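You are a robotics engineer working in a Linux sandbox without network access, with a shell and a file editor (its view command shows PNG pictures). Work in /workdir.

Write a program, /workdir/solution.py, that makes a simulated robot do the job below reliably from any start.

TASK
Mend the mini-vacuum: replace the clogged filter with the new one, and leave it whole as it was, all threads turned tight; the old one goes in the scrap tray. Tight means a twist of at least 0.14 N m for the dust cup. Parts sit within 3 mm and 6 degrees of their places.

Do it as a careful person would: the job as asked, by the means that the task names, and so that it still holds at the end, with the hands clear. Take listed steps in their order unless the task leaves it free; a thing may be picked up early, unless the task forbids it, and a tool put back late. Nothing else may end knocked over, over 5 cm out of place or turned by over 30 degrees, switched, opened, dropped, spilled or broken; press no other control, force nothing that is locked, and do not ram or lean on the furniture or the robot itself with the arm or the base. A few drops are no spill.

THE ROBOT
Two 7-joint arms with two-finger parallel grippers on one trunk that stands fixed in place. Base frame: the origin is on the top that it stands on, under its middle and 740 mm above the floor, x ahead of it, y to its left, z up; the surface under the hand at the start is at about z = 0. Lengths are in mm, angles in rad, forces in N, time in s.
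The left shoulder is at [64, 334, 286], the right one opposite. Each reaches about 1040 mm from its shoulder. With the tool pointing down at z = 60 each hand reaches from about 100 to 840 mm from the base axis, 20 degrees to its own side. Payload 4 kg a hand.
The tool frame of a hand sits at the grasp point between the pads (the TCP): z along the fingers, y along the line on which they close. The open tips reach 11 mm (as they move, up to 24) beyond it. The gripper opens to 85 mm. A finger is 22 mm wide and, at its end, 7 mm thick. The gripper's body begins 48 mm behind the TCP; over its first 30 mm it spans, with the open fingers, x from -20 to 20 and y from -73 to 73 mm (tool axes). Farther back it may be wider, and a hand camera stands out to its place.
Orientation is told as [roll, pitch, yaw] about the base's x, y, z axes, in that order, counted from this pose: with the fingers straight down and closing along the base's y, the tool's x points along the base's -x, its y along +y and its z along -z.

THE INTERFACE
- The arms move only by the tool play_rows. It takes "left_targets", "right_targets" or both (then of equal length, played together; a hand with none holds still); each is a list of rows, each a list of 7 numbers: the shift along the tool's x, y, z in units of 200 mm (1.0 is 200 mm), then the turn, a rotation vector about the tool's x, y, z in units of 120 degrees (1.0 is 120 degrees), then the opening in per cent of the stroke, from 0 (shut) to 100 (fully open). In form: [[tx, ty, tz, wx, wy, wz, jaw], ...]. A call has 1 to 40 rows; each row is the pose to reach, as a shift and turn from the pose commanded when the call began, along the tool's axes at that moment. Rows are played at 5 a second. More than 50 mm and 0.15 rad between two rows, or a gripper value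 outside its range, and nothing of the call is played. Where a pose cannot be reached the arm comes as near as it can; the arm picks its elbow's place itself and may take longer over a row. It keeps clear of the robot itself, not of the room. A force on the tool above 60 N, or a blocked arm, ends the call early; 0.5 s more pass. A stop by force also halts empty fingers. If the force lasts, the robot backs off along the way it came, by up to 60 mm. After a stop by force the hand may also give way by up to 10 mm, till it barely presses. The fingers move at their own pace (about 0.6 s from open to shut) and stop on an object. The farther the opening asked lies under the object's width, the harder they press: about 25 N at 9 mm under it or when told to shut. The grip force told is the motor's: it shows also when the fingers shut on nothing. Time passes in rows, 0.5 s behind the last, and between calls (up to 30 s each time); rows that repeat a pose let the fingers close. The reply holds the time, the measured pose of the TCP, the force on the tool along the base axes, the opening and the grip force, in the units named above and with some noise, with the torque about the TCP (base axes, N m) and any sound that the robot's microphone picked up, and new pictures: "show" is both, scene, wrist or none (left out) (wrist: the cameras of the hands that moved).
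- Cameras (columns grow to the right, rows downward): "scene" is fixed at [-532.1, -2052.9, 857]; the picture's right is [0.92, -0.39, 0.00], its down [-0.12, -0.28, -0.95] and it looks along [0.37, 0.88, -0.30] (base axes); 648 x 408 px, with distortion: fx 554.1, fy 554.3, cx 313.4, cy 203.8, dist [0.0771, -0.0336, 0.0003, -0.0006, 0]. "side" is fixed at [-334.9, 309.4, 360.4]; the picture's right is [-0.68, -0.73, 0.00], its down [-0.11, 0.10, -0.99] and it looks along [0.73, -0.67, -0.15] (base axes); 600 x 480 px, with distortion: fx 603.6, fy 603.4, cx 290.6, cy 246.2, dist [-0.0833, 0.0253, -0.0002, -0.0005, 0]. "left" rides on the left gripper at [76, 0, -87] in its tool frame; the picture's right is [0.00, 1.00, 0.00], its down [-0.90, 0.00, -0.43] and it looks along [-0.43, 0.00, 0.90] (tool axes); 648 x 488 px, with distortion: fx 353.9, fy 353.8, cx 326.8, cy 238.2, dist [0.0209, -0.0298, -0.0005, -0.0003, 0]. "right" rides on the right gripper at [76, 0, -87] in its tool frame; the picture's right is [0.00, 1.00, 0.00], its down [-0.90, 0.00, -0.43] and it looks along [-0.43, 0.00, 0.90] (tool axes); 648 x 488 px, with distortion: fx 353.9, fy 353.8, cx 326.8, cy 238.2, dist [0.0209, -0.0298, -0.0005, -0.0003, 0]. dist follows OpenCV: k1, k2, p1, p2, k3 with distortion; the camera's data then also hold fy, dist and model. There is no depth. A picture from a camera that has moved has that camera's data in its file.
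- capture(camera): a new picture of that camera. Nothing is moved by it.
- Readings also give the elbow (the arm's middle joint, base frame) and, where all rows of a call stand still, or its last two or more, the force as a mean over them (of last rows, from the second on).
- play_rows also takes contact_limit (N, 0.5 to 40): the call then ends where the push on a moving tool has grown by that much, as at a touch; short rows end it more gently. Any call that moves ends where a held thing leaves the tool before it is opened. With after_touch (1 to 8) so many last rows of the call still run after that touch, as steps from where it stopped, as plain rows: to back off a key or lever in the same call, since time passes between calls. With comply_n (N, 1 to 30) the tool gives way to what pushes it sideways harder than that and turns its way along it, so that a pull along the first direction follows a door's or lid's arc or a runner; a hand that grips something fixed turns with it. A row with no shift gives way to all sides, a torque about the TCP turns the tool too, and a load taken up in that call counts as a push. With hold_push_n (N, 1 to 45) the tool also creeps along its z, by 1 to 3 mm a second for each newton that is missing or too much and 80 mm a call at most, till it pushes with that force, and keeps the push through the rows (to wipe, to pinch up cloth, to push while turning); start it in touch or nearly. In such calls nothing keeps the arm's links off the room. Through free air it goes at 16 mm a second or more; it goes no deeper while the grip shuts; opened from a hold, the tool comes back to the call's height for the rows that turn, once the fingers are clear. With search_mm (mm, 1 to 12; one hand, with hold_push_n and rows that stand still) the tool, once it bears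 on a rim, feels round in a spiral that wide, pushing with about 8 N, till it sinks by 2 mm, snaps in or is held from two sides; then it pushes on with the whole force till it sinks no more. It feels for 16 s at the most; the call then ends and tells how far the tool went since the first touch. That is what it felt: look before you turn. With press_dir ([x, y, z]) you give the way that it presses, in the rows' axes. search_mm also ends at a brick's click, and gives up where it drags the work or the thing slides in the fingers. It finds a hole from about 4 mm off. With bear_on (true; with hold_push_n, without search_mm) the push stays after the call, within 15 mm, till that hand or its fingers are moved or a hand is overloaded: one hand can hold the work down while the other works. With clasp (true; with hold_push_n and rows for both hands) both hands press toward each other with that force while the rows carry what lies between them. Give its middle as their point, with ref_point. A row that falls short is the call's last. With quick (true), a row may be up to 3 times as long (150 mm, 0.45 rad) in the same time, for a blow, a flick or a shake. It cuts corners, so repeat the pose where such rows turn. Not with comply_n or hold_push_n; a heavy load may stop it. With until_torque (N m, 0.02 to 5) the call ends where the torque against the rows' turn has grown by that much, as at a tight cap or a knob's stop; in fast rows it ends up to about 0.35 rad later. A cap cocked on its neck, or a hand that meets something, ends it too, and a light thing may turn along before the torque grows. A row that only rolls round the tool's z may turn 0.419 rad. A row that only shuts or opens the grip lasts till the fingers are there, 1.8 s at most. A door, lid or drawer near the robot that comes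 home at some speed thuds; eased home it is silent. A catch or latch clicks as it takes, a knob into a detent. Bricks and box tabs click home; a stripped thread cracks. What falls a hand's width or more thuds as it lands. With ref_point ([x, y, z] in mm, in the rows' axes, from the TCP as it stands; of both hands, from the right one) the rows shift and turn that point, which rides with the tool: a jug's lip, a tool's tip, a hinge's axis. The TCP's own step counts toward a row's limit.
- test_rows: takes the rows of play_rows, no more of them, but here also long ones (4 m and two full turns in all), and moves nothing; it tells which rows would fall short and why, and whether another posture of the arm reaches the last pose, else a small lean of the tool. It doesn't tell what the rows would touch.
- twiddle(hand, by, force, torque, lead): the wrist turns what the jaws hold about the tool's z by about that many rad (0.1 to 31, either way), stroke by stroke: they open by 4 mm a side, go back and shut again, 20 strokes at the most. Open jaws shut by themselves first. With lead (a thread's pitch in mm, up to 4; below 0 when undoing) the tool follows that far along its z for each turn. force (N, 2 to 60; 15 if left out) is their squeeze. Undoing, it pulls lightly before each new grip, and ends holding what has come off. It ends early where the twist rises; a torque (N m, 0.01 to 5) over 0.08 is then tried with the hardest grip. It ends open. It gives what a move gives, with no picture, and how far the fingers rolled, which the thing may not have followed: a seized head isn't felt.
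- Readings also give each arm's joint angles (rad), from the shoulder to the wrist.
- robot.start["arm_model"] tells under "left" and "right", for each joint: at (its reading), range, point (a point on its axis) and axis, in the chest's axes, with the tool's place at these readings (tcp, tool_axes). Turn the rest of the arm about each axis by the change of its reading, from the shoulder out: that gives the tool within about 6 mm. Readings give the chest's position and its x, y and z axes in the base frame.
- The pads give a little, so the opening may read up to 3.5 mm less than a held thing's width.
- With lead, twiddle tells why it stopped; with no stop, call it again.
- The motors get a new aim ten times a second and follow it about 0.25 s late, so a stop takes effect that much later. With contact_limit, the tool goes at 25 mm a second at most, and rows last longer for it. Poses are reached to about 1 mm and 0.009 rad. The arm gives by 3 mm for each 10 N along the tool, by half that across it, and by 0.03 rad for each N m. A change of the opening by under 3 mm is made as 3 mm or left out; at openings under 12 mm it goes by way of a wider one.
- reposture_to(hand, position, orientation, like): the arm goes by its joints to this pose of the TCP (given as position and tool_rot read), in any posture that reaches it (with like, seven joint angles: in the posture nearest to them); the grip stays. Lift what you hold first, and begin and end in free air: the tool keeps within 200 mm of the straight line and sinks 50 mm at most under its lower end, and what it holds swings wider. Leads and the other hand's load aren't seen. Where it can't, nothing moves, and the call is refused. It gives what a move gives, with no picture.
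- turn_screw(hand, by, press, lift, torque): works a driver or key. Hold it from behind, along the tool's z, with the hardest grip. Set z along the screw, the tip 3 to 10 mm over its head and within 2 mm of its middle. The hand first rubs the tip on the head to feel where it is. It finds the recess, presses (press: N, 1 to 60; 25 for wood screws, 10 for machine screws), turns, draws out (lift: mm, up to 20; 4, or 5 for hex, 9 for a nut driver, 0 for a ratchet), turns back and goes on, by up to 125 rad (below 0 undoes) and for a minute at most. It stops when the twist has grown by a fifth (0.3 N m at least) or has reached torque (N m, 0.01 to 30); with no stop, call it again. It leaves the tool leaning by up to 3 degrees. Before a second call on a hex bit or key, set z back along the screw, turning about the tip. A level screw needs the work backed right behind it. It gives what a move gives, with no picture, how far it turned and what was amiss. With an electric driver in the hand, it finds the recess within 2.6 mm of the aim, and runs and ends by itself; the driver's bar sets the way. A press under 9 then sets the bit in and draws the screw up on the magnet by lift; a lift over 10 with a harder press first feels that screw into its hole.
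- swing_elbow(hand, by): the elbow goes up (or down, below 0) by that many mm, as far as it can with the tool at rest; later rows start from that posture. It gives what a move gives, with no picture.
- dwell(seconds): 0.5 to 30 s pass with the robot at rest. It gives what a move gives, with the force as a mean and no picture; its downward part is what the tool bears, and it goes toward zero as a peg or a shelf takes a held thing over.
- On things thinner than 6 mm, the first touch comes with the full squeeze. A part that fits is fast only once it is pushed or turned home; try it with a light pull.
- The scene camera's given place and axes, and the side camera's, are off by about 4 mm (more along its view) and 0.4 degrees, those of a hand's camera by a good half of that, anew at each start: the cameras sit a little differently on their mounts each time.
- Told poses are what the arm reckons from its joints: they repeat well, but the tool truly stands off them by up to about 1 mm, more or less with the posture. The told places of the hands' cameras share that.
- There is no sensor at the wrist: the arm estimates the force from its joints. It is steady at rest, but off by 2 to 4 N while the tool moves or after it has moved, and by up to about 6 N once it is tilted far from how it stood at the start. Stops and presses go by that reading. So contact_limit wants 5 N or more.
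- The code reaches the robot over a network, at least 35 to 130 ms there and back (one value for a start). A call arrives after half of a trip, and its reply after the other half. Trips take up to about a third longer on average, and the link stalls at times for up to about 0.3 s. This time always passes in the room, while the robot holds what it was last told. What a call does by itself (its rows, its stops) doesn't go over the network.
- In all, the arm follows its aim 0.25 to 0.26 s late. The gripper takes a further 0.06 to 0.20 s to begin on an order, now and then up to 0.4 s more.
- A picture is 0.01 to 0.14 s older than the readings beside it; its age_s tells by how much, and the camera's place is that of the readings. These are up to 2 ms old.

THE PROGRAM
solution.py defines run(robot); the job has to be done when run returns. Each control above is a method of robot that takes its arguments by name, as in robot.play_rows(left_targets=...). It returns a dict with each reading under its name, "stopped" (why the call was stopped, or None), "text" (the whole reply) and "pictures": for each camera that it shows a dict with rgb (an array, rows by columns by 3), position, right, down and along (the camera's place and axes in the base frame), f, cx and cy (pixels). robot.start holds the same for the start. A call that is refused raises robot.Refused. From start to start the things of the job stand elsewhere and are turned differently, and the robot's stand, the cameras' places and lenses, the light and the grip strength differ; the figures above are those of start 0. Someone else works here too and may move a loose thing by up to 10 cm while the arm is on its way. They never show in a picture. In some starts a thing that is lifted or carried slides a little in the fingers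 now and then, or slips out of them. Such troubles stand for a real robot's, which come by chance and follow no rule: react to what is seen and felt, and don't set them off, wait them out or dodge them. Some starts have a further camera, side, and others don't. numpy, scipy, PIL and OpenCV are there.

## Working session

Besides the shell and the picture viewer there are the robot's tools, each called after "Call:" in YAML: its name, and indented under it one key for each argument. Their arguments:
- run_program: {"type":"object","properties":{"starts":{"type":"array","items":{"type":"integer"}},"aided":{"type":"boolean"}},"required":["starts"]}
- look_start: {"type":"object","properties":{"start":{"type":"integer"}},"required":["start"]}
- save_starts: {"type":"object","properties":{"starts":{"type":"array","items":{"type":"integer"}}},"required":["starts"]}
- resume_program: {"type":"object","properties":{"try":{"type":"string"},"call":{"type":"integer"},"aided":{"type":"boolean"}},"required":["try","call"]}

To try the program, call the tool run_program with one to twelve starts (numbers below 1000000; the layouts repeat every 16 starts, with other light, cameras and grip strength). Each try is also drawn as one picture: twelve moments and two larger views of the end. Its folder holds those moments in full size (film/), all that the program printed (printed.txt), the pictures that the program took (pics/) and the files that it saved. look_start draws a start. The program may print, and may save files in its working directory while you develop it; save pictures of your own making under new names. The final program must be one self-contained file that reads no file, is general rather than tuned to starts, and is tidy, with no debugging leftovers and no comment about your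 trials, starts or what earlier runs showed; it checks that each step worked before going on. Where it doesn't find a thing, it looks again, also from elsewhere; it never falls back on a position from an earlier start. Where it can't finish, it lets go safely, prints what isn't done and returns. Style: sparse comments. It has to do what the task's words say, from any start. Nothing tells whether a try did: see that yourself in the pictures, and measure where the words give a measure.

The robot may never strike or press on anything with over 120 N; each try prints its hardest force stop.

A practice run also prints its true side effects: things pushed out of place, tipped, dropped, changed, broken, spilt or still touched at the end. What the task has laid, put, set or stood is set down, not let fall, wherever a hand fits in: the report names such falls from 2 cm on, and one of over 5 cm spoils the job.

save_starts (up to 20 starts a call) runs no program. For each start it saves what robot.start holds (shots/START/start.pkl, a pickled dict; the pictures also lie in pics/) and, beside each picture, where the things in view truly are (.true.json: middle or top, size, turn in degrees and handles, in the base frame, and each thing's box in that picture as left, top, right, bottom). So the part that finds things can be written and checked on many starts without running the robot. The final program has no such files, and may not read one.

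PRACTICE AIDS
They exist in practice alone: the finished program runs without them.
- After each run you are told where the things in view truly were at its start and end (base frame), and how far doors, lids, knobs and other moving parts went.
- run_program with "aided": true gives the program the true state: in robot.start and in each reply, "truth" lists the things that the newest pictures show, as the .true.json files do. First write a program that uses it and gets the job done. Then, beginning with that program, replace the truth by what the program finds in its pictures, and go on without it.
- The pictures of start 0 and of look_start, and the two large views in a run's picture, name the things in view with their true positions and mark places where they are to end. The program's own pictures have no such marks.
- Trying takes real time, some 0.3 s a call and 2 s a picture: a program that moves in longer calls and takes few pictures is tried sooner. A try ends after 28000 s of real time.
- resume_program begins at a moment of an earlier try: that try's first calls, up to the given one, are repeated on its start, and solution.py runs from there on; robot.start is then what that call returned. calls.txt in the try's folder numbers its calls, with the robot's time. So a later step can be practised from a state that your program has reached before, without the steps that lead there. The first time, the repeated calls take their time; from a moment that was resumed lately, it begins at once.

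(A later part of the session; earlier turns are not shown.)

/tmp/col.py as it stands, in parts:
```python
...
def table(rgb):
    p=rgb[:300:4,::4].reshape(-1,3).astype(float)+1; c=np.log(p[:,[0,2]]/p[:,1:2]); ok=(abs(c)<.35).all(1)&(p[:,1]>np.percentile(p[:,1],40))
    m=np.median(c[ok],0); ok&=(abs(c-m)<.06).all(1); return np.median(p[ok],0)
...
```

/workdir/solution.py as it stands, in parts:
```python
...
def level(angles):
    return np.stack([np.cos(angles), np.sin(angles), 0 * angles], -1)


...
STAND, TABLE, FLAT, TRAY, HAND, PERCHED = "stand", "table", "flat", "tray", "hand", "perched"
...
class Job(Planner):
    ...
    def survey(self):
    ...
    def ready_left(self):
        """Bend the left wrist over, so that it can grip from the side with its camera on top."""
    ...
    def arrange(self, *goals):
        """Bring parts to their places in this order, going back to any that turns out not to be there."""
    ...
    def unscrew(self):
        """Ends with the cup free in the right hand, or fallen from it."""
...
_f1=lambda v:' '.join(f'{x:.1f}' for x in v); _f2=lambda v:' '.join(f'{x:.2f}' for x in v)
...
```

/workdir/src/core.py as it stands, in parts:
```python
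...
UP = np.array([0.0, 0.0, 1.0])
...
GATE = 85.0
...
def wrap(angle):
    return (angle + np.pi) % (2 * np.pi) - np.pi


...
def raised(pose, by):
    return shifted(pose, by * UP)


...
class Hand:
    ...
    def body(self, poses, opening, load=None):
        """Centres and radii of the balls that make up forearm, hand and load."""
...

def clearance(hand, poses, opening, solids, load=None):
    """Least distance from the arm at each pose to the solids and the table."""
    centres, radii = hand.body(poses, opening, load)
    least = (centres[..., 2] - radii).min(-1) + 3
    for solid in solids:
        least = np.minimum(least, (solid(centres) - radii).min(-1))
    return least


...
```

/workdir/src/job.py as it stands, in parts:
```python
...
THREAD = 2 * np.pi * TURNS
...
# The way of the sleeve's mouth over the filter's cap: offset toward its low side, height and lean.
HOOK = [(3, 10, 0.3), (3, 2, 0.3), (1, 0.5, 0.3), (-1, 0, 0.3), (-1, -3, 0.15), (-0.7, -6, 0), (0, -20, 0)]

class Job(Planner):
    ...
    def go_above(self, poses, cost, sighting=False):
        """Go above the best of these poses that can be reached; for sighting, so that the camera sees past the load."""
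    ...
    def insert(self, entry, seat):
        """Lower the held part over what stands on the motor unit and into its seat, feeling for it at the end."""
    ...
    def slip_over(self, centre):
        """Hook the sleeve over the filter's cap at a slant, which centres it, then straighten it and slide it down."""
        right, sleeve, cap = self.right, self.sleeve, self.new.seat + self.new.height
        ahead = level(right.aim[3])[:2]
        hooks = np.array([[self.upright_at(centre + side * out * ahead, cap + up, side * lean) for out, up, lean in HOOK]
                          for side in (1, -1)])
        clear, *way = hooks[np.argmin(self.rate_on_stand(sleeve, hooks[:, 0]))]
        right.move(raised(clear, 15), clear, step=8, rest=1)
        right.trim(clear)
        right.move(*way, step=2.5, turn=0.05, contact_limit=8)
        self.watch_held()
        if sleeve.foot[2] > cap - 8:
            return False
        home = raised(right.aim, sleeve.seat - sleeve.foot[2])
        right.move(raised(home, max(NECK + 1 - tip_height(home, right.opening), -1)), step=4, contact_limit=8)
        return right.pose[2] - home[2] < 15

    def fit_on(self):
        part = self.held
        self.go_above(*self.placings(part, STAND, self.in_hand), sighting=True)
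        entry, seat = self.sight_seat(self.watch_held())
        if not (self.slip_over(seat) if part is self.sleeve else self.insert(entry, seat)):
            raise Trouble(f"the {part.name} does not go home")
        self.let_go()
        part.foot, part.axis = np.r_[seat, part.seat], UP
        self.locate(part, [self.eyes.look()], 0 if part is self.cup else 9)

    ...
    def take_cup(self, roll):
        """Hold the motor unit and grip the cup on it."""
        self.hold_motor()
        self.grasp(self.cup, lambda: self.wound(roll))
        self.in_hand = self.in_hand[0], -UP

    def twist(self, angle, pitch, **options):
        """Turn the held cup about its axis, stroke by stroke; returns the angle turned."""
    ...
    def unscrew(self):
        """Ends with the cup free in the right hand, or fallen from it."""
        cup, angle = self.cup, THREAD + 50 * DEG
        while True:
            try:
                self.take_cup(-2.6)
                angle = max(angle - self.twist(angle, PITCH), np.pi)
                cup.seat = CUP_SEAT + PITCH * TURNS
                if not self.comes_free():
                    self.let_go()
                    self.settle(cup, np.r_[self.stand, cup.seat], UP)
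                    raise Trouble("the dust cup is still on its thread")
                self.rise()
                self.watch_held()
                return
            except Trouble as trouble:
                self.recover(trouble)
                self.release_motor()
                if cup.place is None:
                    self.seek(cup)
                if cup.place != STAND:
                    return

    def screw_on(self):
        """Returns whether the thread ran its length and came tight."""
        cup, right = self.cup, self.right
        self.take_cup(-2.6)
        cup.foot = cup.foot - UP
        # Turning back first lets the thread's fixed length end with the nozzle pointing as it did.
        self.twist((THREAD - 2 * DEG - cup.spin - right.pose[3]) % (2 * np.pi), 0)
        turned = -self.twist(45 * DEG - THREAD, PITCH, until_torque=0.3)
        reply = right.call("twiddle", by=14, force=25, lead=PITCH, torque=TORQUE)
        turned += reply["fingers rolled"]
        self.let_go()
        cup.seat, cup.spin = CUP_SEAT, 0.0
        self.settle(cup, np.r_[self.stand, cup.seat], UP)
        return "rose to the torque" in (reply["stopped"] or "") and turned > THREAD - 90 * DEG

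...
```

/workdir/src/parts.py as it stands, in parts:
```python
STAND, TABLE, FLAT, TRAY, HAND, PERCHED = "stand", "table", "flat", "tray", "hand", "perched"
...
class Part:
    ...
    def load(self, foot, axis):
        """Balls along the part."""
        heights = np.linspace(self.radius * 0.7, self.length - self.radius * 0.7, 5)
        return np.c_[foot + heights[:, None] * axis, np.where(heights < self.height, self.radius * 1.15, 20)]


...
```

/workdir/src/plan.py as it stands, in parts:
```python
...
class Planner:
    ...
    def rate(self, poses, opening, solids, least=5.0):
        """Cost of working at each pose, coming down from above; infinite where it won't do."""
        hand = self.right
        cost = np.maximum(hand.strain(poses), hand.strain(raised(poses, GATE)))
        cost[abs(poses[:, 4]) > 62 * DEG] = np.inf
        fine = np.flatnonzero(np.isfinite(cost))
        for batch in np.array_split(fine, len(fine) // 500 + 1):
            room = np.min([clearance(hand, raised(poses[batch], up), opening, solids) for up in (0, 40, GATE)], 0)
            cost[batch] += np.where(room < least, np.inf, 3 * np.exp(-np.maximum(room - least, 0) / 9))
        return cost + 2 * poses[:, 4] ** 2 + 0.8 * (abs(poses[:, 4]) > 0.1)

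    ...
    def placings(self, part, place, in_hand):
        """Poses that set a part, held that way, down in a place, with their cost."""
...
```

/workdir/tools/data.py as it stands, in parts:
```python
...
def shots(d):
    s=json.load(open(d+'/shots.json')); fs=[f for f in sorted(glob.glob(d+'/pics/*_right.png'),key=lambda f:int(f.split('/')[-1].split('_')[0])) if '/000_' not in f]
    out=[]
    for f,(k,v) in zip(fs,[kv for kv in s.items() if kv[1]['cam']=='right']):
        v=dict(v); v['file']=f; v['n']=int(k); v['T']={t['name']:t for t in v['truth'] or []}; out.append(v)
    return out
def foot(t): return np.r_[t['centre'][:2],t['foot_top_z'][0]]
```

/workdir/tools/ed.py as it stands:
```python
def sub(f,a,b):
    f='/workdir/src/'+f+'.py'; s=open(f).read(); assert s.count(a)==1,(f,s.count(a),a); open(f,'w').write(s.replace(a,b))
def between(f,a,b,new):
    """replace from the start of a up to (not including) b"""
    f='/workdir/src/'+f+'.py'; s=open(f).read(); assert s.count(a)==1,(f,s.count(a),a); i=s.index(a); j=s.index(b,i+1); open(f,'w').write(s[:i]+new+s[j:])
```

```bash
cd /workdir; ls runs | tail -20; for r in runs/029* runs/032*; do echo == $r; grep -vE "PIC|test" $r/log.txt | cut -c1-160 | head -60; done | head -90
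```

```text
025_start123
025_start124
025_start125
025_start126
025_start127
026_start0
026_start13
026_start7
027_start13
028_start13
029_start13
030_start13
031_start13
032_start13
033_start0
033_start118
033_start13
033_start2
033_start7
033_start9
== runs/029_start13
   offset 0 0 0.3
2 t241 R  travel<go_above p[419.7 -152.4 124.5] r[-0.01 0.00 -1.78] F[1.1 0.4 1.1] o53.2 ff0.0 q7 0.2
   locate foam sleeve 1.22 table at[419.2 -152.6 0.0] err[1.2 -0.6 0.0] t0
4 t243 R  grasp p[420.4 -152.2 81.9] r[-0.01 0.00 -1.78] F[-0.7 -1.1 1.7] o53.2 ff0.1 q7 0.1
5 t246 R  grasp p[419.3 -152.1 39.4] r[-0.01 0.00 -1.79] F[-0.9 0.3 1.4] o53.2 ff0.0 q7 0.0
6 t247 R  grip<grasp p[419.8 -152.2 39.7] r[-0.00 0.00 -1.79] F[-0.9 0.1 1.3] o32.4 ff0.9 q7 0.0
7 t248 R  comes_free<lift p[419.7 -152.2 55.0] r[-0.01 0.00 -1.79] F[-0.4 -0.3 0.4] o32.4 ff1.1 q7 0.0
8 t250 R  rise<lift p[420.1 -152.5 124.7] r[-0.00 0.00 -1.79] F[0.1 -0.5 -0.6] o32.8 ff1.3 q7 0.2
   held foam sleeve 0.97 0.98 in[0.2 0.8 38.9] slant-0.7 hand at[420.4 -153.9 85.4] ax[0.01 0.01 1.00] err[1.6 -0.7 0.4] t0
11 t254 R  travel p[251.5 -258.6 241.9] r[-0.00 0.01 -2.82] F[-0.3 -0.5 1.5] o32.8 ff1.5 q7 -0.5
   held foam sleeve 0.99 0.99 in[0.1 0.9 38.9] slant-0.8 hand at[251.7 -259.8 202.9] ax[0.01 0.00 1.00] err[1.9 -0.8 0.9] t1
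   locate new filter 0.76 stand at[281.5 -249.6 110.0] err[1.5 -0.6 0.0] t0
   seat 0.76 0.5 1.1 0.0
13 t256 R   p[266.4 -252.9 216.9] r[-0.00 0.32 -2.82] F[-1.1 -0.3 1.2] o32.8 ff1.7 q7 -0.8
14 t260 R   p[280.6 -248.5 189.0] r[-0.00 0.02 -2.82] F[-0.3 -0.8 1.4] o34.0 ff5.5 q7 -0.2
   held foam sleeve 0.80 0.81 in[1.0 0.6 37.7] slant-0.8 hand at[282.2 -248.8 151.0] err[2.2 0.2 1.0] t1
16 t263 R   p[279.1 -248.9 157.9] r[0.00 0.01 -2.82] F[0.0 -1.0 1.2] o34.4 ff8.3 q7 -0.2
   held foam sleeve 0.44 0.46 in[0.6 1.8 38.0] slant-1.1 hand at[280.9 -250.1 119.5] ax[0.01 0.00 1.00] err[3.0 -1.1 1.5] t1
18 t264 R  grip p[278.9 -249.0 157.8] r[0.00 0.01 -2.82] F[-0.1 -1.0 1.1] o53.2 ff0.1 q7 -0.2
19 t265 R   p[279.6 -247.9 156.6] r[0.00 0.01 -2.82] F[0.0 -0.9 1.0] o53.2 ff0.1 q7 -0.3
20 t267 R  grip p[279.2 -247.6 156.6] r[0.00 0.01 -2.82] F[0.5 -0.4 0.8] o34.4 ff42.6 q7 -0.3
21 t271 R   p[279.7 -247.8 250.2] r[-0.00 0.02 -2.82] F[1.1 -0.5 -2.4] o34.4 ff42.2 q7 -0.4
   held foam sleeve 0.67 0.75 in[1.5 0.2 37.1] slant-2.4 hand at[281.4 -247.2 212.8] ax[0.03 0.01 1.00] err[2.0 -0.1 0.8] t1
24 t275 R  travel p[417.3 -155.3 121.1] r[0.00 0.04 -1.78] F[0.3 -1.0 1.2] o34.4 ff42.8 q7 0.2
25 t278 R  lower p[417.4 -155.1 48.8] r[0.00 0.04 -1.78] F[0.9 0.9 2.1] o34.4 ff42.5 q7 0.0
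26 t280 R  lower p[417.9 -155.9 38.5] r[0.00 0.04 -1.78] F[0.0 0.1 3.6] o34.4 ff42.6 q7 0.0 stopped in row 8 (right hand): TOUCH
   lower True off -0.2 0.0 1.5
27 t282 R  grip<let_go p[417.9 -155.9 38.5] r[0.00 0.04 -1.78] F[0.3 0.2 2.9] o53.6 ff0.0 q7 0.0
28 t284 R  rise<let_go p[417.9 -155.5 122.0] r[-0.01 0.04 -1.78] F[0.2 -0.7 0.8] o53.6 ff0.0 q7 0.2
   offset 0 1.5 0.3
30 t285 R  travel<go_above p[420.8 -153.4 125.8] r[0.00 0.00 -1.78] F[-1.0 -1.1 -0.1] o53.6 ff0.1 q7 0.2
   locate foam sleeve 1.17 table at[419.4 -153.9 1.5] err[1.4 0.1 1.5] t0
32 t288 R  grasp p[420.8 -153.7 81.7] r[0.00 0.00 -1.78] F[-0.7 -1.1 2.0] o53.6 ff0.1 q7 0.1
33 t290 R  grasp p[421.2 -154.4 40.0] r[0.00 0.00 -1.78] F[0.9 -0.5 1.1] o53.6 ff0.0 q7 0.0
34 t292 R  grip<grasp p[421.2 -154.4 40.2] r[0.00 0.00 -1.77] F[0.4 -0.8 1.2] o32.8 ff1.3 q7 0.0
35 t293 R  comes_free<lift p[421.0 -153.8 54.9] r[0.00 0.00 -1.77] F[-0.9 0.2 -0.8] o32.8 ff1.1 q7 0.1
36 t295 R  rise<lift p[420.9 -153.8 125.6] r[0.00 0.00 -1.77] F[0.3 -0.3 -0.4] o32.8 ff1.8 q7 0.2
   held foam sleeve 0.97 0.97 in[1.1 0.7 41.1] slant-1.1 hand at[421.3 -154.0 84.2] err[1.4 0.4 1.2] t0
39 t299 R  travel p[249.9 -260.8 243.2] r[0.00 0.02 -2.82] F[0.5 -2.0 1.0] o33.2 ff1.9 q7 -0.5
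   held foam sleeve 0.97 0.98 in[1.2 0.7 43.8] slant-1.1 hand at[252.4 -260.8 199.1] err[2.3 0.2 2.1] t1
   locate new filter 0.73 stand at[281.5 -248.8 110.0] err[1.5 -0.8 0.0] t0
   seat 0.73 0.5 1.9 0.0
41 t301 R   p[264.4 -255.1 220.9] r[-0.01 0.32 -2.82] F[0.1 -1.6 1.4] o32.8 ff1.4 q7 -0.8
42 t303 R   p[272.7 -253.5 210.8] r[-0.00 0.24 -2.82] F[-1.5 0.1 0.3] o32.8 ff0.8 q7 -0.7 stopped in row 9 (right hand): the held thing left the tool
43 t306 R   p[279.7 -250.8 194.1] r[-0.00 0.02 -2.82] F[0.6 -0.3 2.5] o33.2 ff1.5 q7 -0.3
   held foam sleeve 0.83 0.91 in[2.4 0.8 46.8] slant1.7 hand at[283.1 -250.3 147.1] ax[-0.05 -0.02 1.00] err[3.0 0.3 2.1] t4
45 t308 R   p[280.5 -247.9 167.3] r[0.00 -0.03 -2.82] F[-1.9 -0.3 7.0] o34.4 ff6.8 q7 0.3
   held foam sleeve 0.40 0.46 in[2.6 1.4 44.0] slant-0.9 hand at[282.0 -249.1 122.9] ax[0.04 0.01 1.00] err[4.9 0.2 4.9] t0
47 t310 R  grip p[280.4 -248.0 167.2] r[0.00 -0.03 -2.82] F[-1.1 -0.2 1.4] o53.2 ff0.1 q7 0.3
48 t311 R   p[278.8 -248.1 162.3] r[0.00 0.01 -2.82] F[0.6 0.0 2.6] o53.2 ff0.0 q7 0.2
49 t312 R  grip p[278.3 -249.0 161.9] r[0.00 0.02 -2.82] F[1.0 -0.2 2.1] o34.4 ff42.9 q7 0.2
50 t316 R   p[278.0 -248.0 250.2] r[0.00 0.01 -2.82] F[0.1 -0.9 -0.3] o34.4 ff42.4 q7 -0.4
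   held foam sleeve 0.70 0.75 in[1.0 0.1 43.5] slant-1.2 hand at[279.5 -247.7 206.4] err[1.6 0.4 0.4] t0
53 t320 R  travel p[417.8 -155.2 128.3] r[0.00 0.02 -1.78] F[-0.1 0.5 0.3] o34.4 ff43.1 q7 0.2
54 t324 R  lower p[418.4 -155.1 55.2] r[-0.00 0.02 -1.78] F[0.1 0.0 1.9] o34.4 ff42.9 q7 0.1
55 t326 R  lower p[418.4 -154.8 44.0] r[0.00 0.02 -1.78] F[-0.3 0.0 2.6] o34.4 ff42.1 q7 0.0 stopped in row 8 (right hand): TOUCH
   lower True off -0.1 0.1 0.5
56 t327 R  grip<let_go p[418.4 -154.8 44.0] r[0.00 0.02 -1.78] F[-0.1 0.0 2.4] o53.2 ff0.2 q7 0.0
57 t329 R  rise<let_go p[418.2 -154.9 128.8] r[0.00 0.02 -1.78] F[0.2 -0.5 -0.3] o53.6 ff0.0 q7 0.2
   offset 0 -1.5 0.3
== runs/032_start13
   offset 30.5 0 0 0.3
2 t241 R  travel p[417.4 -151.5 124.7] r[-0.01 0.00 -1.78] F[1.0 0.2 0.9] o53.2 ff0.1 q7 0.2
   locate foam sleeve 1.22 table at[418.0 -151.7 0.0] err[0.0 0.3 0.0] t0
4 t244 R   p[417.2 -151.1 39.5] r[-0.01 0.00 -1.78] F[0.1 -0.4 1.0] o53.2 ff0.1 q7 0.0
5 t245 R  grip p[417.2 -151.1 39.6] r[-0.00 0.00 -1.78] F[0.0 -0.4 1.1] o30.8 ff1.1 q7 0.0
6 t247 R  rise p[417.9 -151.0 124.8] r[-0.00 0.00 -1.78] F[0.5 -0.5 -0.3] o30.8 ff1.3 q7 0.2
8 t251 R  travel p[251.7 -258.9 242.2] r[-0.00 -0.00 -2.82] F[-0.4 -1.0 0.5] o30.8 ff1.3 q7 -0.5
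   held foam sleeve 1.00 1.01 in[-1.4 -0.3 38.8] slant-0.6 hand at[250.1 -259.0 203.4] err[0.4 0.0 0.4] t0
   locate new filter 0.75 stand at[280.2 -248.5 110.0] err[0.2 0.5 0.0] t0
   seat 0.75 0.2 1.4 0.0
10 t253 R   p[267.0 -252.1 217.9] r[-0.00 0.30 -2.82] F[-0.4 0.0 0.8] o30.8 ff2.2 q7 -0.8
11 t254 R  trim p[267.3 -253.3 217.1] r[-0.00 0.30 -2.82] F[-0.5 0.0 0.0] o30.8 ff1.9 q7 -0.8
12 t258 R   p[282.3 -247.7 203.2] r[-0.00 0.01 -2.82] F[0.1 -0.6 0.9] o30.8 ff1.6 q7 -0.3 stopped in row 15 (right hand): TOUCH
   held foam sleeve 0.50 0.91 in[-2.0 -0.4 33.5] slant0.2 hand at[280.5 -247.7 169.7] err[0.3 0.1 0.7] t2
14 t260 R   p[282.3 -248.0 249.6] r[0.00 0.01 -2.82] F[0.0 -1.2 -0.9] o30.8 ff1.7 q7 -0.4
   held foam sleeve 0.96 0.96 in[-2.0 -0.4 33.5] slant0.1 hand at[280.5 -248.2 216.1] err[0.3 0.8 1.1] t2
17 t264 R  travel p[418.9 -150.3 118.1] r[-0.00 -0.01 -1.78] F[0.3 -0.1 1.9] o30.8 ff1.5 q7 0.2
18 t268 R  lower p[419.4 -150.5 44.8] r[0.00 -0.01 -1.78] F[0.3 -0.7 1.4] o30.8 ff1.8 q7 0.0
19 t270 R  lower p[419.3 -150.8 33.1] r[0.00 -0.01 -1.78] F[-0.2 0.1 1.7] o30.8 ff2.2 q7 -0.0 stopped in row 7 (right hand): TOUCH
   lower True off -0.6 0.2 -0.4
20 t271 R  grip<let_go p[419.4 -150.8 33.1] r[0.00 -0.01 -1.78] F[-0.1 0.1 1.6] o53.6 ff0.1 q7 -0.0
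21 t274 R  rise<let_go p[418.9 -151.3 118.2] r[0.00 -0.00 -1.78] F[0.2 0.0 -0.1] o53.6 ff0.1 q7 0.1
   offset 29 0 0 0.3
23 t274 R  travel p[418.8 -152.9 125.3] r[0.00 0.00 -1.77] F[0.5 -0.5 -0.8] o53.6 ff0.0 q7 0.2
   locate foam sleeve 1.24 table at[418.5 -152.9 0.0] err[0.5 0.1 0.0] t0
25 t278 R   p[418.9 -152.4 40.2] r[-0.00 0.00 -1.77] F[-0.1 -0.7 2.6] o53.6 ff0.1 q7 0.0
26 t279 R  grip p[418.9 -152.4 40.4] r[0.00 0.00 -1.77] F[-0.2 -0.7 2.9] o29.2 ff2.5 q7 0.0
27 t281 R  rise p[419.1 -153.4 125.1] r[0.00 0.00 -1.77] F[-0.4 0.3 -0.3] o29.2 ff2.5 q7 0.2
```

```bash
cd /workdir; ls runs/033_start118/ runs/033_start118/film; ls runs/033_start118/pics | tail -8; python3 - <<'E'
import json
for k in (9,118,0):
    s=json.load(open(f'runs/033_start{k}/shots.json'))
    for n in ('141','145'):
        print(k,n,[(t['name'],t.get('centre'),t.get('tilt')) for t in s[n]['truth'] if 'filter' in t['name'] or 'sleeve' in t['name'] or 'motor' in t['name']])
E
```

```text
runs/033_start118/:
calls.txt
film
film.png
log.txt
mount.json
pics
printed.txt
shots.json
solution.py

runs/033_start118/film:
00_0s.png
01_17s.png
02_33s.png
03_54s.png
04_87s.png
05_110s.png
06_125s.png
07_151s.png
08_181s.png
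09_213s.png
10_239s.png
11_272s.png
160_right.json
160_right.png
165_right.json
165_right.png
168_right.json
168_right.png
173_right.json
173_right.png
9 141 [('vacuum motor unit', [230.0, -200.0, 69.0], 0), ('new filter', [230.0, -199.0, 140.0], 0), ('foam sleeve', [212.0, -213.0, 226.0], 1), ('clogged filter', [280.0, -348.0, 34.0], 0)]
9 145 [('vacuum motor unit', [230.0, -200.0, 69.0], 0), ('new filter', [230.0, -200.0, 140.0], 0), ('foam sleeve', [236.0, -196.0, 188.0], 19), ('clogged filter', [280.0, -348.0, 34.0], 0)]
118 141 [('vacuum motor unit', [330.0, -200.0, 69.0], 0), ('new filter', [330.0, -200.0, 140.0], 0), ('foam sleeve', [300.0, -213.0, 226.0], 1), ('clogged filter', [331.0, -357.0, 34.0], 0)]
118 145 [('vacuum motor unit', [330.0, -200.0, 69.0], 0), ('new filter', [330.0, -200.0, 140.0], 0), ('foam sleeve', [334.0, -198.0, 185.0], 12), ('clogged filter', [331.0, -357.0, 34.0], 0)]Traceback (most recent call last):
  File "<stdin>", line 5, in <module>
KeyError: '141'
```

```bash
cd /workdir; python3 - <<'E'
from PIL import Image
ims=[Image.open(f'runs/033_start{k}/pics/{n}_right.png').crop((200,130,460,400)).resize((520,540),Image.LANCZOS) for k,n in((118,'173'),)]
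import glob
f=sorted(glob.glob('runs/033_start9/pics/*_right.png'))[-1]; ims.append(Image.open(f).crop((200,130,460,400)).resize((520,540),Image.LANCZOS))
o=Image.new('RGB',(1040,540))
for i,m in enumerate(ims): o.paste(m,(520*i,0))
o.save('view/a.png')
E
```

```text
(no output)
```

View /workdir/view/a.png

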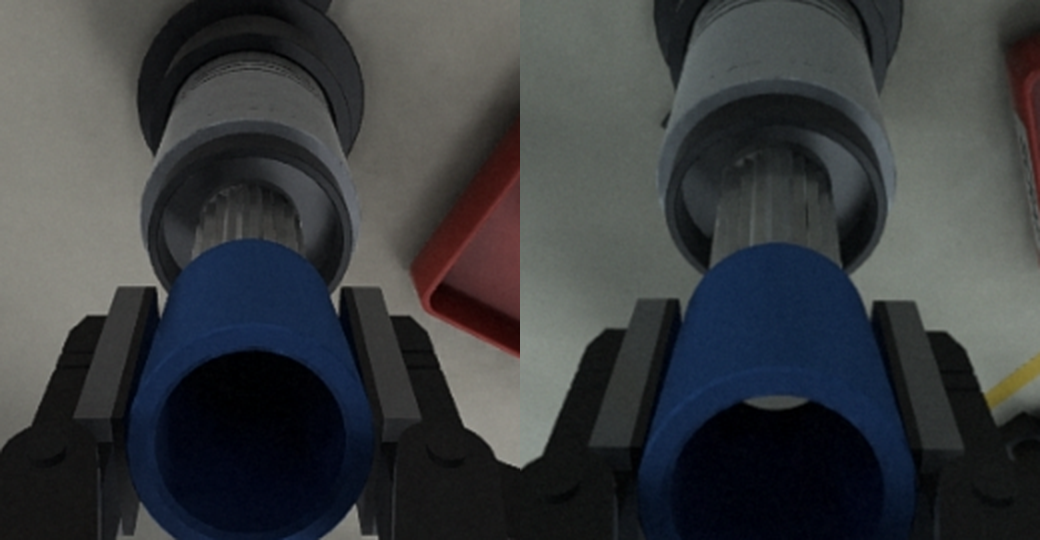

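```bash
cd /workdir; cut -c1-200 runs/033_start13/log.txt | grep -B14 -A12 -m1 "^Trying"; echo; grep -E "twist|twiddle|screw_on|dust cup \[" runs/033_start0/log.txt | cut -c1-260 | head -40
```

```text
153 t267 R  travel<go_above p[122.8 -167.4 126.6] r[-0.00 -0.35 -2.00] F[-1.2 -1.4 0.1] o61.6 ff0.1 q7 -0.3
154 PIC#38 approach<grasp 
   locate mesh shroud 0.93 table at[123.4 -167.2 0.0] err[0.4 0.8 0.0] t0
155 t270 R  approach<grasp p[123.2 -167.1 84.2] r[0.01 -0.35 -1.99] F[-0.5 -1.1 2.3] o61.6 ff0.1 q7 -0.4
156 PIC#39 approach<grasp 
   locate mesh shroud 0.91 table at[123.3 -167.3 0.0] err[0.3 0.7 0.0] t0
157 t273 R  approach<grasp p[123.6 -167.3 42.2] r[0.01 -0.35 -1.99] F[0.8 -0.8 0.1] o61.6 ff0.0 q7 -0.5
158 t274 R  grip<grasp p[123.6 -167.2 42.2] r[-0.00 -0.35 -1.99] F[0.0 -0.5 0.1] o42.8 ff42.5 q7 -0.5
159 t276 R  comes_free<lift p[123.9 -166.8 57.4] r[-0.00 -0.35 -1.99] F[0.8 -2.0 -1.4] o42.8 ff42.7 q7 -0.5
160 t277 R  rise<lift p[122.8 -167.0 127.0] r[-0.00 -0.35 -1.99] F[0.8 -1.4 0.0] o42.8 ff43.2 q7 -0.3
161 PIC#40 watch_held<lift mesh shroud [123, -168, 115] y-47 t0
   held mesh shroud 0.77 0.77 in[13.7 -0.6 40.4] slant20.1 hand at[121.8 -167.5 84.3] err[-1.1 0.4 -0.7] t0
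163 t280 R  travel<go_above p[206.6 -195.8 269.8] r[-0.00 -0.35 -2.44] F[-0.7 -0.8 0.7] o31.6 ff0.1 q7 -0.1 heard: thud stopped in row 10 (right hand): the held thing left the tool
164 t282 R  travel<go_above p[267.0 -255.2 245.8] r[-0.00 -0.35 -2.83] F[0.1 -0.9 2.5] o0.0 ff30.1 q7 -0.1 heard: thud
Trying again: the mesh shroud slipped out of the fingers.
166 t287 R  travel<overview p[233.3 -321.6 379.9] r[-0.01 0.00 1.04] F[1.0 0.2 -0.4] o84.8 ff0.0 q7 -1.9
167 PIC#41 overview<rounds 
169 t290 R  travel<overview p[343.1 -292.2 379.7] r[-0.00 -0.00 2.62] F[0.1 -0.8 0.0] o84.8 ff0.0 q7 -0.6
170 PIC#42 overview<rounds 
172 t294 R  travel<overview p[313.6 -183.8 380.9] r[0.00 0.00 -2.09] F[1.3 -1.2 0.8] o84.8 ff0.0 q7 0.6
173 PIC#43 overview<rounds 
175 t297 R  travel<overview p[205.5 -212.3 379.5] r[0.01 -0.00 -0.53] F[1.9 -0.1 0.2] o84.8 ff0.0 q7 2.1
176 PIC#44 overview<rounds 
   search 39015 0.84 412.3 -342.5 0.0 | -0.04 1.00 0.00
   search 10911 0.00 False
   search 10911 0.00 False
   search 85512 0.00 False

36 t67 R  twist<unscrew p[230.0 -200.4 206.7] r[-0.00 0.00 0.21] F[0.4 0.9 1.5] o56.0 ff24.5 q7 2.7
37 t68 R  grip<twist p[229.9 -200.4 206.7] r[-0.00 0.00 0.21] F[0.1 0.9 0.4] o68.0 ff0.1 q7 2.7
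38 t76 R  twist<unscrew p[230.2 -200.9 206.3] r[-0.00 0.01 1.10] F[-1.3 1.5 1.3] o68.0 ff0.0 q7 -2.6
39 t78 R  grip<twist p[229.9 -200.7 206.4] r[-0.01 0.00 1.10] F[-1.8 1.4 2.1] o56.0 ff24.4 q7 -2.6
40 t86 R  twist<unscrew p[229.7 -200.1 209.2] r[-0.00 0.00 -0.23] F[0.3 -0.3 -0.4] o55.6 ff24.9 q7 2.3
   twist 590 -> 590
43 PIC#9 watch_held<unscrew dust cup [230, -200, 253] y140 t0
46 PIC#10 watch_held<put dust cup [367, -244, 135] y-63 t0
51 PIC#11 put<set_aside dust cup [366, -244, 50] y-63 t0
179 PIC#45 watch_held<lift dust cup [366, -244, 136] y-63 t0
182 PIC#46 watch_held<fit_on dust cup [192, -222, 259] y-45 t0
189 PIC#47 fit_on<advance dust cup [230, -200, 174] y-45 t0
196 PIC#48 approach<grasp new filter [228, -199, 140] y36 t1; dust cup [228, -198, 175] y-46 t1
201 t354 R  twist<screw_on p[227.4 -198.8 208.3] r[0.00 -0.00 -2.82] F[-1.1 -1.0 2.2] o55.6 ff24.8 q7 -0.2
   twist 133 -> 133
202 t360 R  twist<screw_on p[228.1 -198.4 206.8] r[-0.01 -0.00 1.11] F[2.9 2.1 1.5] o55.6 ff24.2 q7 -2.5
203 t361 R  grip<twist p[227.5 -198.6 206.7] r[-0.00 0.00 1.11] F[0.7 0.1 0.7] o68.0 ff0.1 q7 -2.5
204 t369 R  twist<screw_on p[227.1 -198.1 206.9] r[0.00 -0.00 0.23] F[-0.5 1.0 3.4] o68.0 ff0.1 q7 2.8
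205 t371 R  grip<twist p[227.3 -198.7 207.1] r[-0.00 0.00 0.23] F[0.0 0.9 3.1] o56.0 ff24.7 q7 2.8
206 t384 R  twist<screw_on p[227.2 -199.3 203.7] r[-0.01 -0.00 1.11] F[3.7 -0.9 2.5] o56.0 ff24.4 q7 -2.5
207 t385 R  grip<twist p[227.0 -198.9 203.5] r[-0.00 -0.00 1.11] F[-0.4 0.6 0.8] o68.0 ff0.2 q7 -2.5
208 t388 R  twist<screw_on p[227.2 -198.1 203.5] r[0.00 0.00 2.99] F[-1.7 1.7 1.0] o68.0 ff0.2 q7 -0.7
209 t390 R  grip<twist p[227.1 -198.5 203.6] r[0.00 0.00 2.99] F[-2.1 1.2 0.9] o56.0 ff24.4 q7 -0.7
210 t392 R  twist<screw_on p[227.5 -198.1 203.1] r[-0.01 0.00 2.11] F[-0.6 2.2 1.0] o56.0 ff24.0 q7 -1.6
   twist -495 -> -495
211 t406 R twiddle screw_on<close_up p[227.7 -198.3 202.7] r[-0.01 -0.00 2.30] F[1.1 1.7 -0.9] o69.6 ff0.0 q7 -1.4 fingers rolled: 0.559 strokes: 2 stopped: the twist at the wrist rose to the torque asked for
220 PIC#50 overview<close_up dust cup [230, -200, 168] y143 t0
```

```bash
cd /workdir; for k in 7 2; do grep -E "^   twist|twiddle|twist<screw_on|dust cup \[" runs/033_start$k/log.txt | cut -c1-230 | tail -14; done; python3 - <<'E'
import json
for k in (0,7,2):
    s=json.load(open(f'runs/033_start{k}/shots.json'))
    print(k,[(n,[t['yaw'] for t in v['truth'] if t['name'].startswith('vacuum motor')]) for n,v in s.items()][::6])
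E
```

```text
52 PIC#11 put<set_aside dust cup [415, -414, 50] y-10 t0
179 PIC#45 watch_held<lift dust cup [415, -414, 135] y-9 t0
182 PIC#46 watch_held<fit_on dust cup [233, -304, 258] y8 t0
189 PIC#47 fit_on<advance dust cup [280, -299, 174] y9 t0
201 t349 R  twist<screw_on p[279.8 -299.6 208.6] r[0.00 -0.00 2.08] F[1.9 0.4 0.0] o55.9 ff25.6 q7 -1.2
   twist 78 -> 78
202 t352 R  twist<screw_on p[279.1 -298.6 207.8] r[0.00 0.00 0.58] F[0.9 1.2 0.7] o55.9 ff24.3 q7 -2.7
204 t361 R  twist<screw_on p[278.9 -298.9 207.2] r[-0.00 0.01 -0.30] F[0.8 1.3 -0.5] o68.0 ff0.0 q7 2.7
206 t374 R  twist<screw_on p[279.6 -299.0 204.0] r[0.00 -0.00 0.58] F[1.9 0.7 -1.3] o55.6 ff24.7 q7 -2.7
208 t379 R  twist<screw_on p[280.0 -298.6 204.1] r[-0.00 -0.01 -2.98] F[1.0 1.0 0.6] o68.0 ff0.1 q7 0.0
210 t384 R  twist<screw_on p[280.0 -299.1 203.0] r[-0.00 -0.00 1.58] F[1.7 5.0 0.4] o55.6 ff24.8 q7 -1.7
   twist -495 -> -495
211 t398 R twiddle screw_on<close_up p[280.1 -298.3 202.7] r[-0.00 -0.00 1.72] F[0.7 -0.8 0.8] o69.1 ff0.0 q7 -1.5 fingers rolled: 0.716 strokes: 2 stopped: the twist at the wrist rose to the torque asked for
220 PIC#50 overview<close_up dust cup [280, -299, 168] y-153 t0
178 PIC#45 watch_held<lift dust cup [352, -342, 136] y6 t0
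181 PIC#46 watch_held<fit_on dust cup [193, -227, 260] y12 t0
188 PIC#47 fit_on<advance dust cup [230, -200, 174] y6 t0
195 PIC#48 approach<grasp new filter [231, -202, 140] y-34 t0; dust cup [231, -202, 174] y6 t0
200 t346 R  twist<screw_on p[231.5 -202.6 207.8] r[-0.01 -0.01 2.41] F[2.4 1.7 1.9] o56.0 ff25.7 q7 -1.1
   twist 73 -> 73
201 t349 R  twist<screw_on p[231.7 -202.2 206.9] r[0.01 -0.01 1.09] F[-1.4 -0.4 1.1] o56.0 ff26.5 q7 -2.3
203 t358 R  twist<screw_on p[232.9 -202.7 206.9] r[0.01 0.00 0.20] F[1.4 0.7 1.4] o68.0 ff0.1 q7 2.8
205 t372 R  twist<screw_on p[231.4 -201.4 203.8] r[0.01 -0.01 1.07] F[0.1 2.5 5.7] o55.6 ff26.2 q7 -2.4
207 t378 R  twist<screw_on p[231.0 -203.1 203.2] r[-0.01 0.00 -2.31] F[-0.5 1.3 -0.4] o68.8 ff0.1 q7 0.3
209 t384 R  twist<screw_on p[230.7 -200.9 202.4] r[-0.01 -0.01 2.08] F[-1.4 2.8 2.9] o56.0 ff25.6 q7 -1.5
   twist -495 -> -495
210 t398 R twiddle screw_on<close_up p[229.9 -199.3 202.2] r[-0.01 -0.01 2.24] F[0.7 0.4 -0.4] o69.6 ff0.0 q7 -1.4 fingers rolled: 0.559 strokes: 2 stopped: the twist at the wrist rose to the torque asked for
219 PIC#50 overview<close_up dust cup [231, -200, 168] y-156 t0
0 [('6', [-90.0]), ('24', [-90.0]), ('58', [-90.0]), ('78', [-90.0]), ('101', [-90.0]), ('122', [-90.0]), ('145', [-90.0]), ('169', [-90.0]), ('196', [-91.0])]
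7 [('6', [-90.0]), ('24', [-90.0]), ('59', [-91.0]), ('79', [-91.0]), ('102', [-91.0]), ('123', [-91.0]), ('145', [-91.0]), ('169', [-91.0]), ('196', [-86.0])]
2 [('6', [-90.0]), ('24', [-90.0]), ('59', [-90.0]), ('79', [-90.0]), ('102', [-90.0]), ('123', [-90.0]), ('145', [-90.0]), ('168', [-90.0]), ('195', [-87.0])]
```

View /workdir/runs/033_start13/film.png

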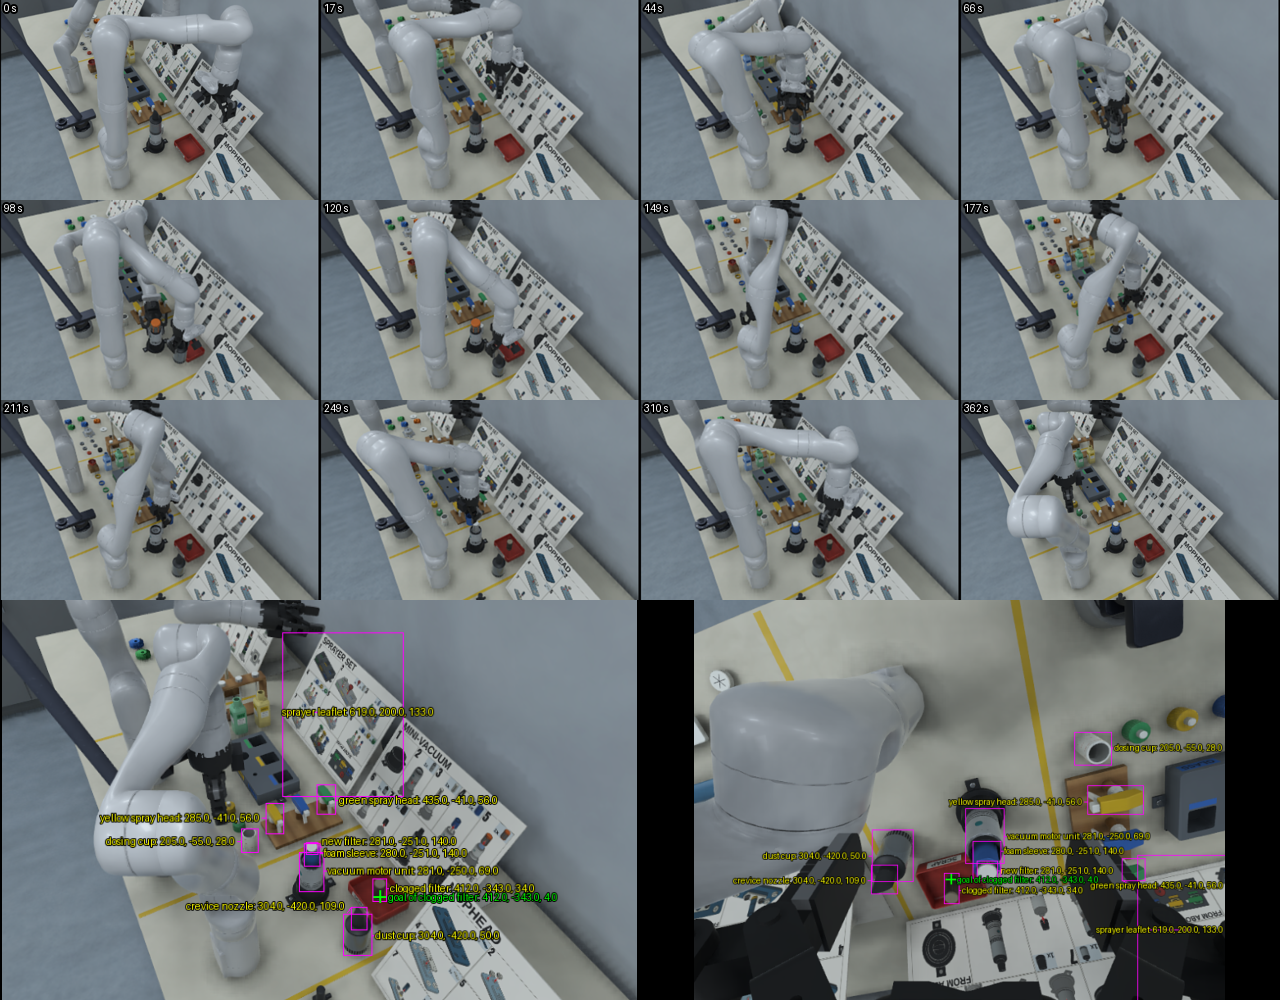

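```bash
cd /workdir; cat tools/ed.py build.sh
python3 - <<'E'
import sys; sys.path.insert(0,'tools')
from ed import *
sub('src/job.py','''HOOK = [(3, 10, 0.3), (3, 2, 0.3), (1, 0.5, 0.3), (-1, 0, 0.3), (-1, -3, 0.15), (-0.7, -6, 0), (0, -20, 0)]''',
'''HOOK = [(5, 12, 0.45), (5, 1.5, 0.45), (-1.5, 1.2, 0.45), (-2, -1.8, 0.22), (-2, -5, 0), (-0.7, -8, 0), (0, -15, 0)]''')
sub('src/job.py','''        if sleeve.foot[2] > cap - 8:
''','''        if sleeve.foot[2] > cap - 7 or sleeve.axis[2] < 0.99:
''')
sub('src/job.py','''        self.go_above(*self.placings(part, STAND, self.in_hand), sighting=True)
''','''        poses, cost = self.placings(part, STAND, self.in_hand)
        if part is self.cup:
            # Begun at this heading, the thread's fixed length ends with the nozzle pointing as it did.
            cost = cost + 20 * abs(wrap(part.spin + poses[:, 3] - THREAD))
        self.go_above(poses, cost, sighting=True)
''')
between('src/job.py','''        self.take_cup(-2.6)
        cup.foot = cup.foot - UP''','''        turned = -self.twist(45''','''        self.take_cup(2.6)
        cup.foot = cup.foot - UP
''')
sub('src/core.py','''def clearance(hand, poses, opening, solids, load=None):
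    """Least distance from the arm at each pose to the solids and the table."""
    centres, radii = hand.body(poses, opening, load)
    least = (centres[..., 2] - radii).min(-1) + 3''','''def clearance(hand, poses, opening, solids, load=None, floor=-3.0):
    """Least distance from the arm at each pose to the solids and to a floor."""
    centres, radii = hand.body(poses, opening, load)
    least = (centres[..., 2] - radii).min(-1) - floor''')
sub('src/plan.py','''            room = np.min([clearance(hand, raised(poses[batch], up), opening, solids) for up in (0, 40, GATE)], 0)''',
'''            room = np.min([clearance(hand, raised(poses[batch], up), opening, solids, floor=-2 - least)
                           for up in (0, 40, GATE)], 0)''')
E
grep -n -A12 "def screw_on" src/job.py
```

```text
def sub(f,a,b):
    f='/workdir/src/'+f+'.py'; s=open(f).read(); assert s.count(a)==1,(f,s.count(a),a); open(f,'w').write(s.replace(a,b))
def between(f,a,b,new):
    """replace from the start of a up to (not including) b"""
    f='/workdir/src/'+f+'.py'; s=open(f).read(); assert s.count(a)==1,(f,s.count(a),a); i=s.index(a); j=s.index(b,i+1); open(f,'w').write(s[:i]+new+s[j:])
#!/bin/bash
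# build.sh dev|final
cd /workdir/src
case $1 in
 dev) cat core.py sight.py parts.py eyes.py plan.py job.py dev.py ;;
 final) cat core.py sight.py parts.py eyes.py plan.py job.py ;;
esac > ../solution.py
python3 -c "import ast;ast.parse(open('/workdir/solution.py').read())" && wc -l ../solution.py
470:    def screw_on(self):
471-        """Returns whether the thread ran its length and came tight."""
472-        cup, right = self.cup, self.right
473-        self.take_cup(-2.6)
474-        cup.foot = cup.foot - UP
475-        # Turning back first lets the thread's fixed length end with the nozzle pointing as it did.
476-        self.twist((THREAD - 2 * DEG - cup.spin - right.pose[3]) % (2 * np.pi), 0)
477-        turned = -self.twist(45 * DEG - THREAD, PITCH, until_torque=0.3)
478-        reply = right.call("twiddle", by=14, force=25, lead=PITCH, torque=TORQUE)
479-        turned += reply["fingers rolled"]
480-        self.let_go()
481-        cup.seat, cup.spin = CUP_SEAT, 0.0
482-        self.settle(cup, np.r_[self.stand, cup.seat], UP)Traceback (most recent call last):
  File "<stdin>", line 3, in <module>
  File "/workdir/tools/ed.py", line 2, in sub
    f='/workdir/src/'+f+'.py'; s=open(f).read(); assert s.count(a)==1,(f,s.count(a),a); open(f,'w').write(s.replace(a,b))
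                                 ~~~~^^^
FileNotFoundError: [Errno 2] No such file or directory: '/workdir/src/src/job.py.py'
```

```bash
cd /workdir; python3 - <<'E'
import sys; sys.path.insert(0,'tools')
from ed import *
sub('job','''HOOK = [(3, 10, 0.3), (3, 2, 0.3), (1, 0.5, 0.3), (-1, 0, 0.3), (-1, -3, 0.15), (-0.7, -6, 0), (0, -20, 0)]''',
'''HOOK = [(5, 12, 0.45), (5, 1.5, 0.45), (-1.5, 1.2, 0.45), (-2, -1.8, 0.22), (-2, -5, 0), (-0.7, -8, 0), (0, -15, 0)]''')
sub('job','''        if sleeve.foot[2] > cap - 8:
''','''        if sleeve.foot[2] > cap - 7 or sleeve.axis[2] < 0.99:
''')
sub('job','''        self.go_above(*self.placings(part, STAND, self.in_hand), sighting=True)
''','''        poses, cost = self.placings(part, STAND, self.in_hand)
        if part is self.cup:
            # Begun at this heading, the thread's fixed length ends with the nozzle pointing as it did.
            cost = cost + 20 * abs(wrap(part.spin + poses[:, 3] - THREAD))
        self.go_above(poses, cost, sighting=True)
''')
between('job','''        self.take_cup(-2.6)
        cup.foot = cup.foot - UP''','''        turned = -self.twist(45''','''        self.take_cup(2.6)
        cup.foot = cup.foot - UP
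''')
sub('core','''def clearance(hand, poses, opening, solids, load=None):
    """Least distance from the arm at each pose to the solids and the table."""
    centres, radii = hand.body(poses, opening, load)
    least = (centres[..., 2] - radii).min(-1) + 3''','''def clearance(hand, poses, opening, solids, load=None, floor=-3.0):
    """Least distance from the arm at each pose to the solids and to a floor."""
    centres, radii = hand.body(poses, opening, load)
    least = (centres[..., 2] - radii).min(-1) - floor''')
sub('plan','''            room = np.min([clearance(hand, raised(poses[batch], up), opening, solids) for up in (0, 40, GATE)], 0)''',
'''            room = np.min([clearance(hand, raised(poses[batch], up), opening, solids, floor=-2 - least)
                           for up in (0, 40, GATE)], 0)''')
E
cat > src/exp.py <<'E'

def _run(robot):
    job = Job(robot); cup, shroud, sleeve, old, new = job.parts
    job.ready_left(); job.survey(); job.unscrew(); job.arrange((cup, TABLE), (shroud, TABLE))
    job.new = old; dice=np.random.default_rng(); plain=job.slip_over; res=[]
    def off(centre):
        d=1.2*level(dice.uniform(0,6.3))[:2]; z=dice.choice([-1.,1.])
        print('   OFFSET',_f1(d),z,'yaw',f'{job.right.aim[3]:.2f}'); old.height+=z
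        try: r=plain(centre+d); res.append('+' if r else '-'); return r
        finally: old.height-=z
    job.slip_over=off
    try:
        for k in range(6):
            job.mishaps=5
            job.arrange((sleeve,TABLE)); job.arrange((old,STAND),(sleeve,STAND))
    finally: print('Not',''.join(res))
E
./build.sh dev; cat src/exp.py >> solution.py
```

```text
1544 ../solution.py
```

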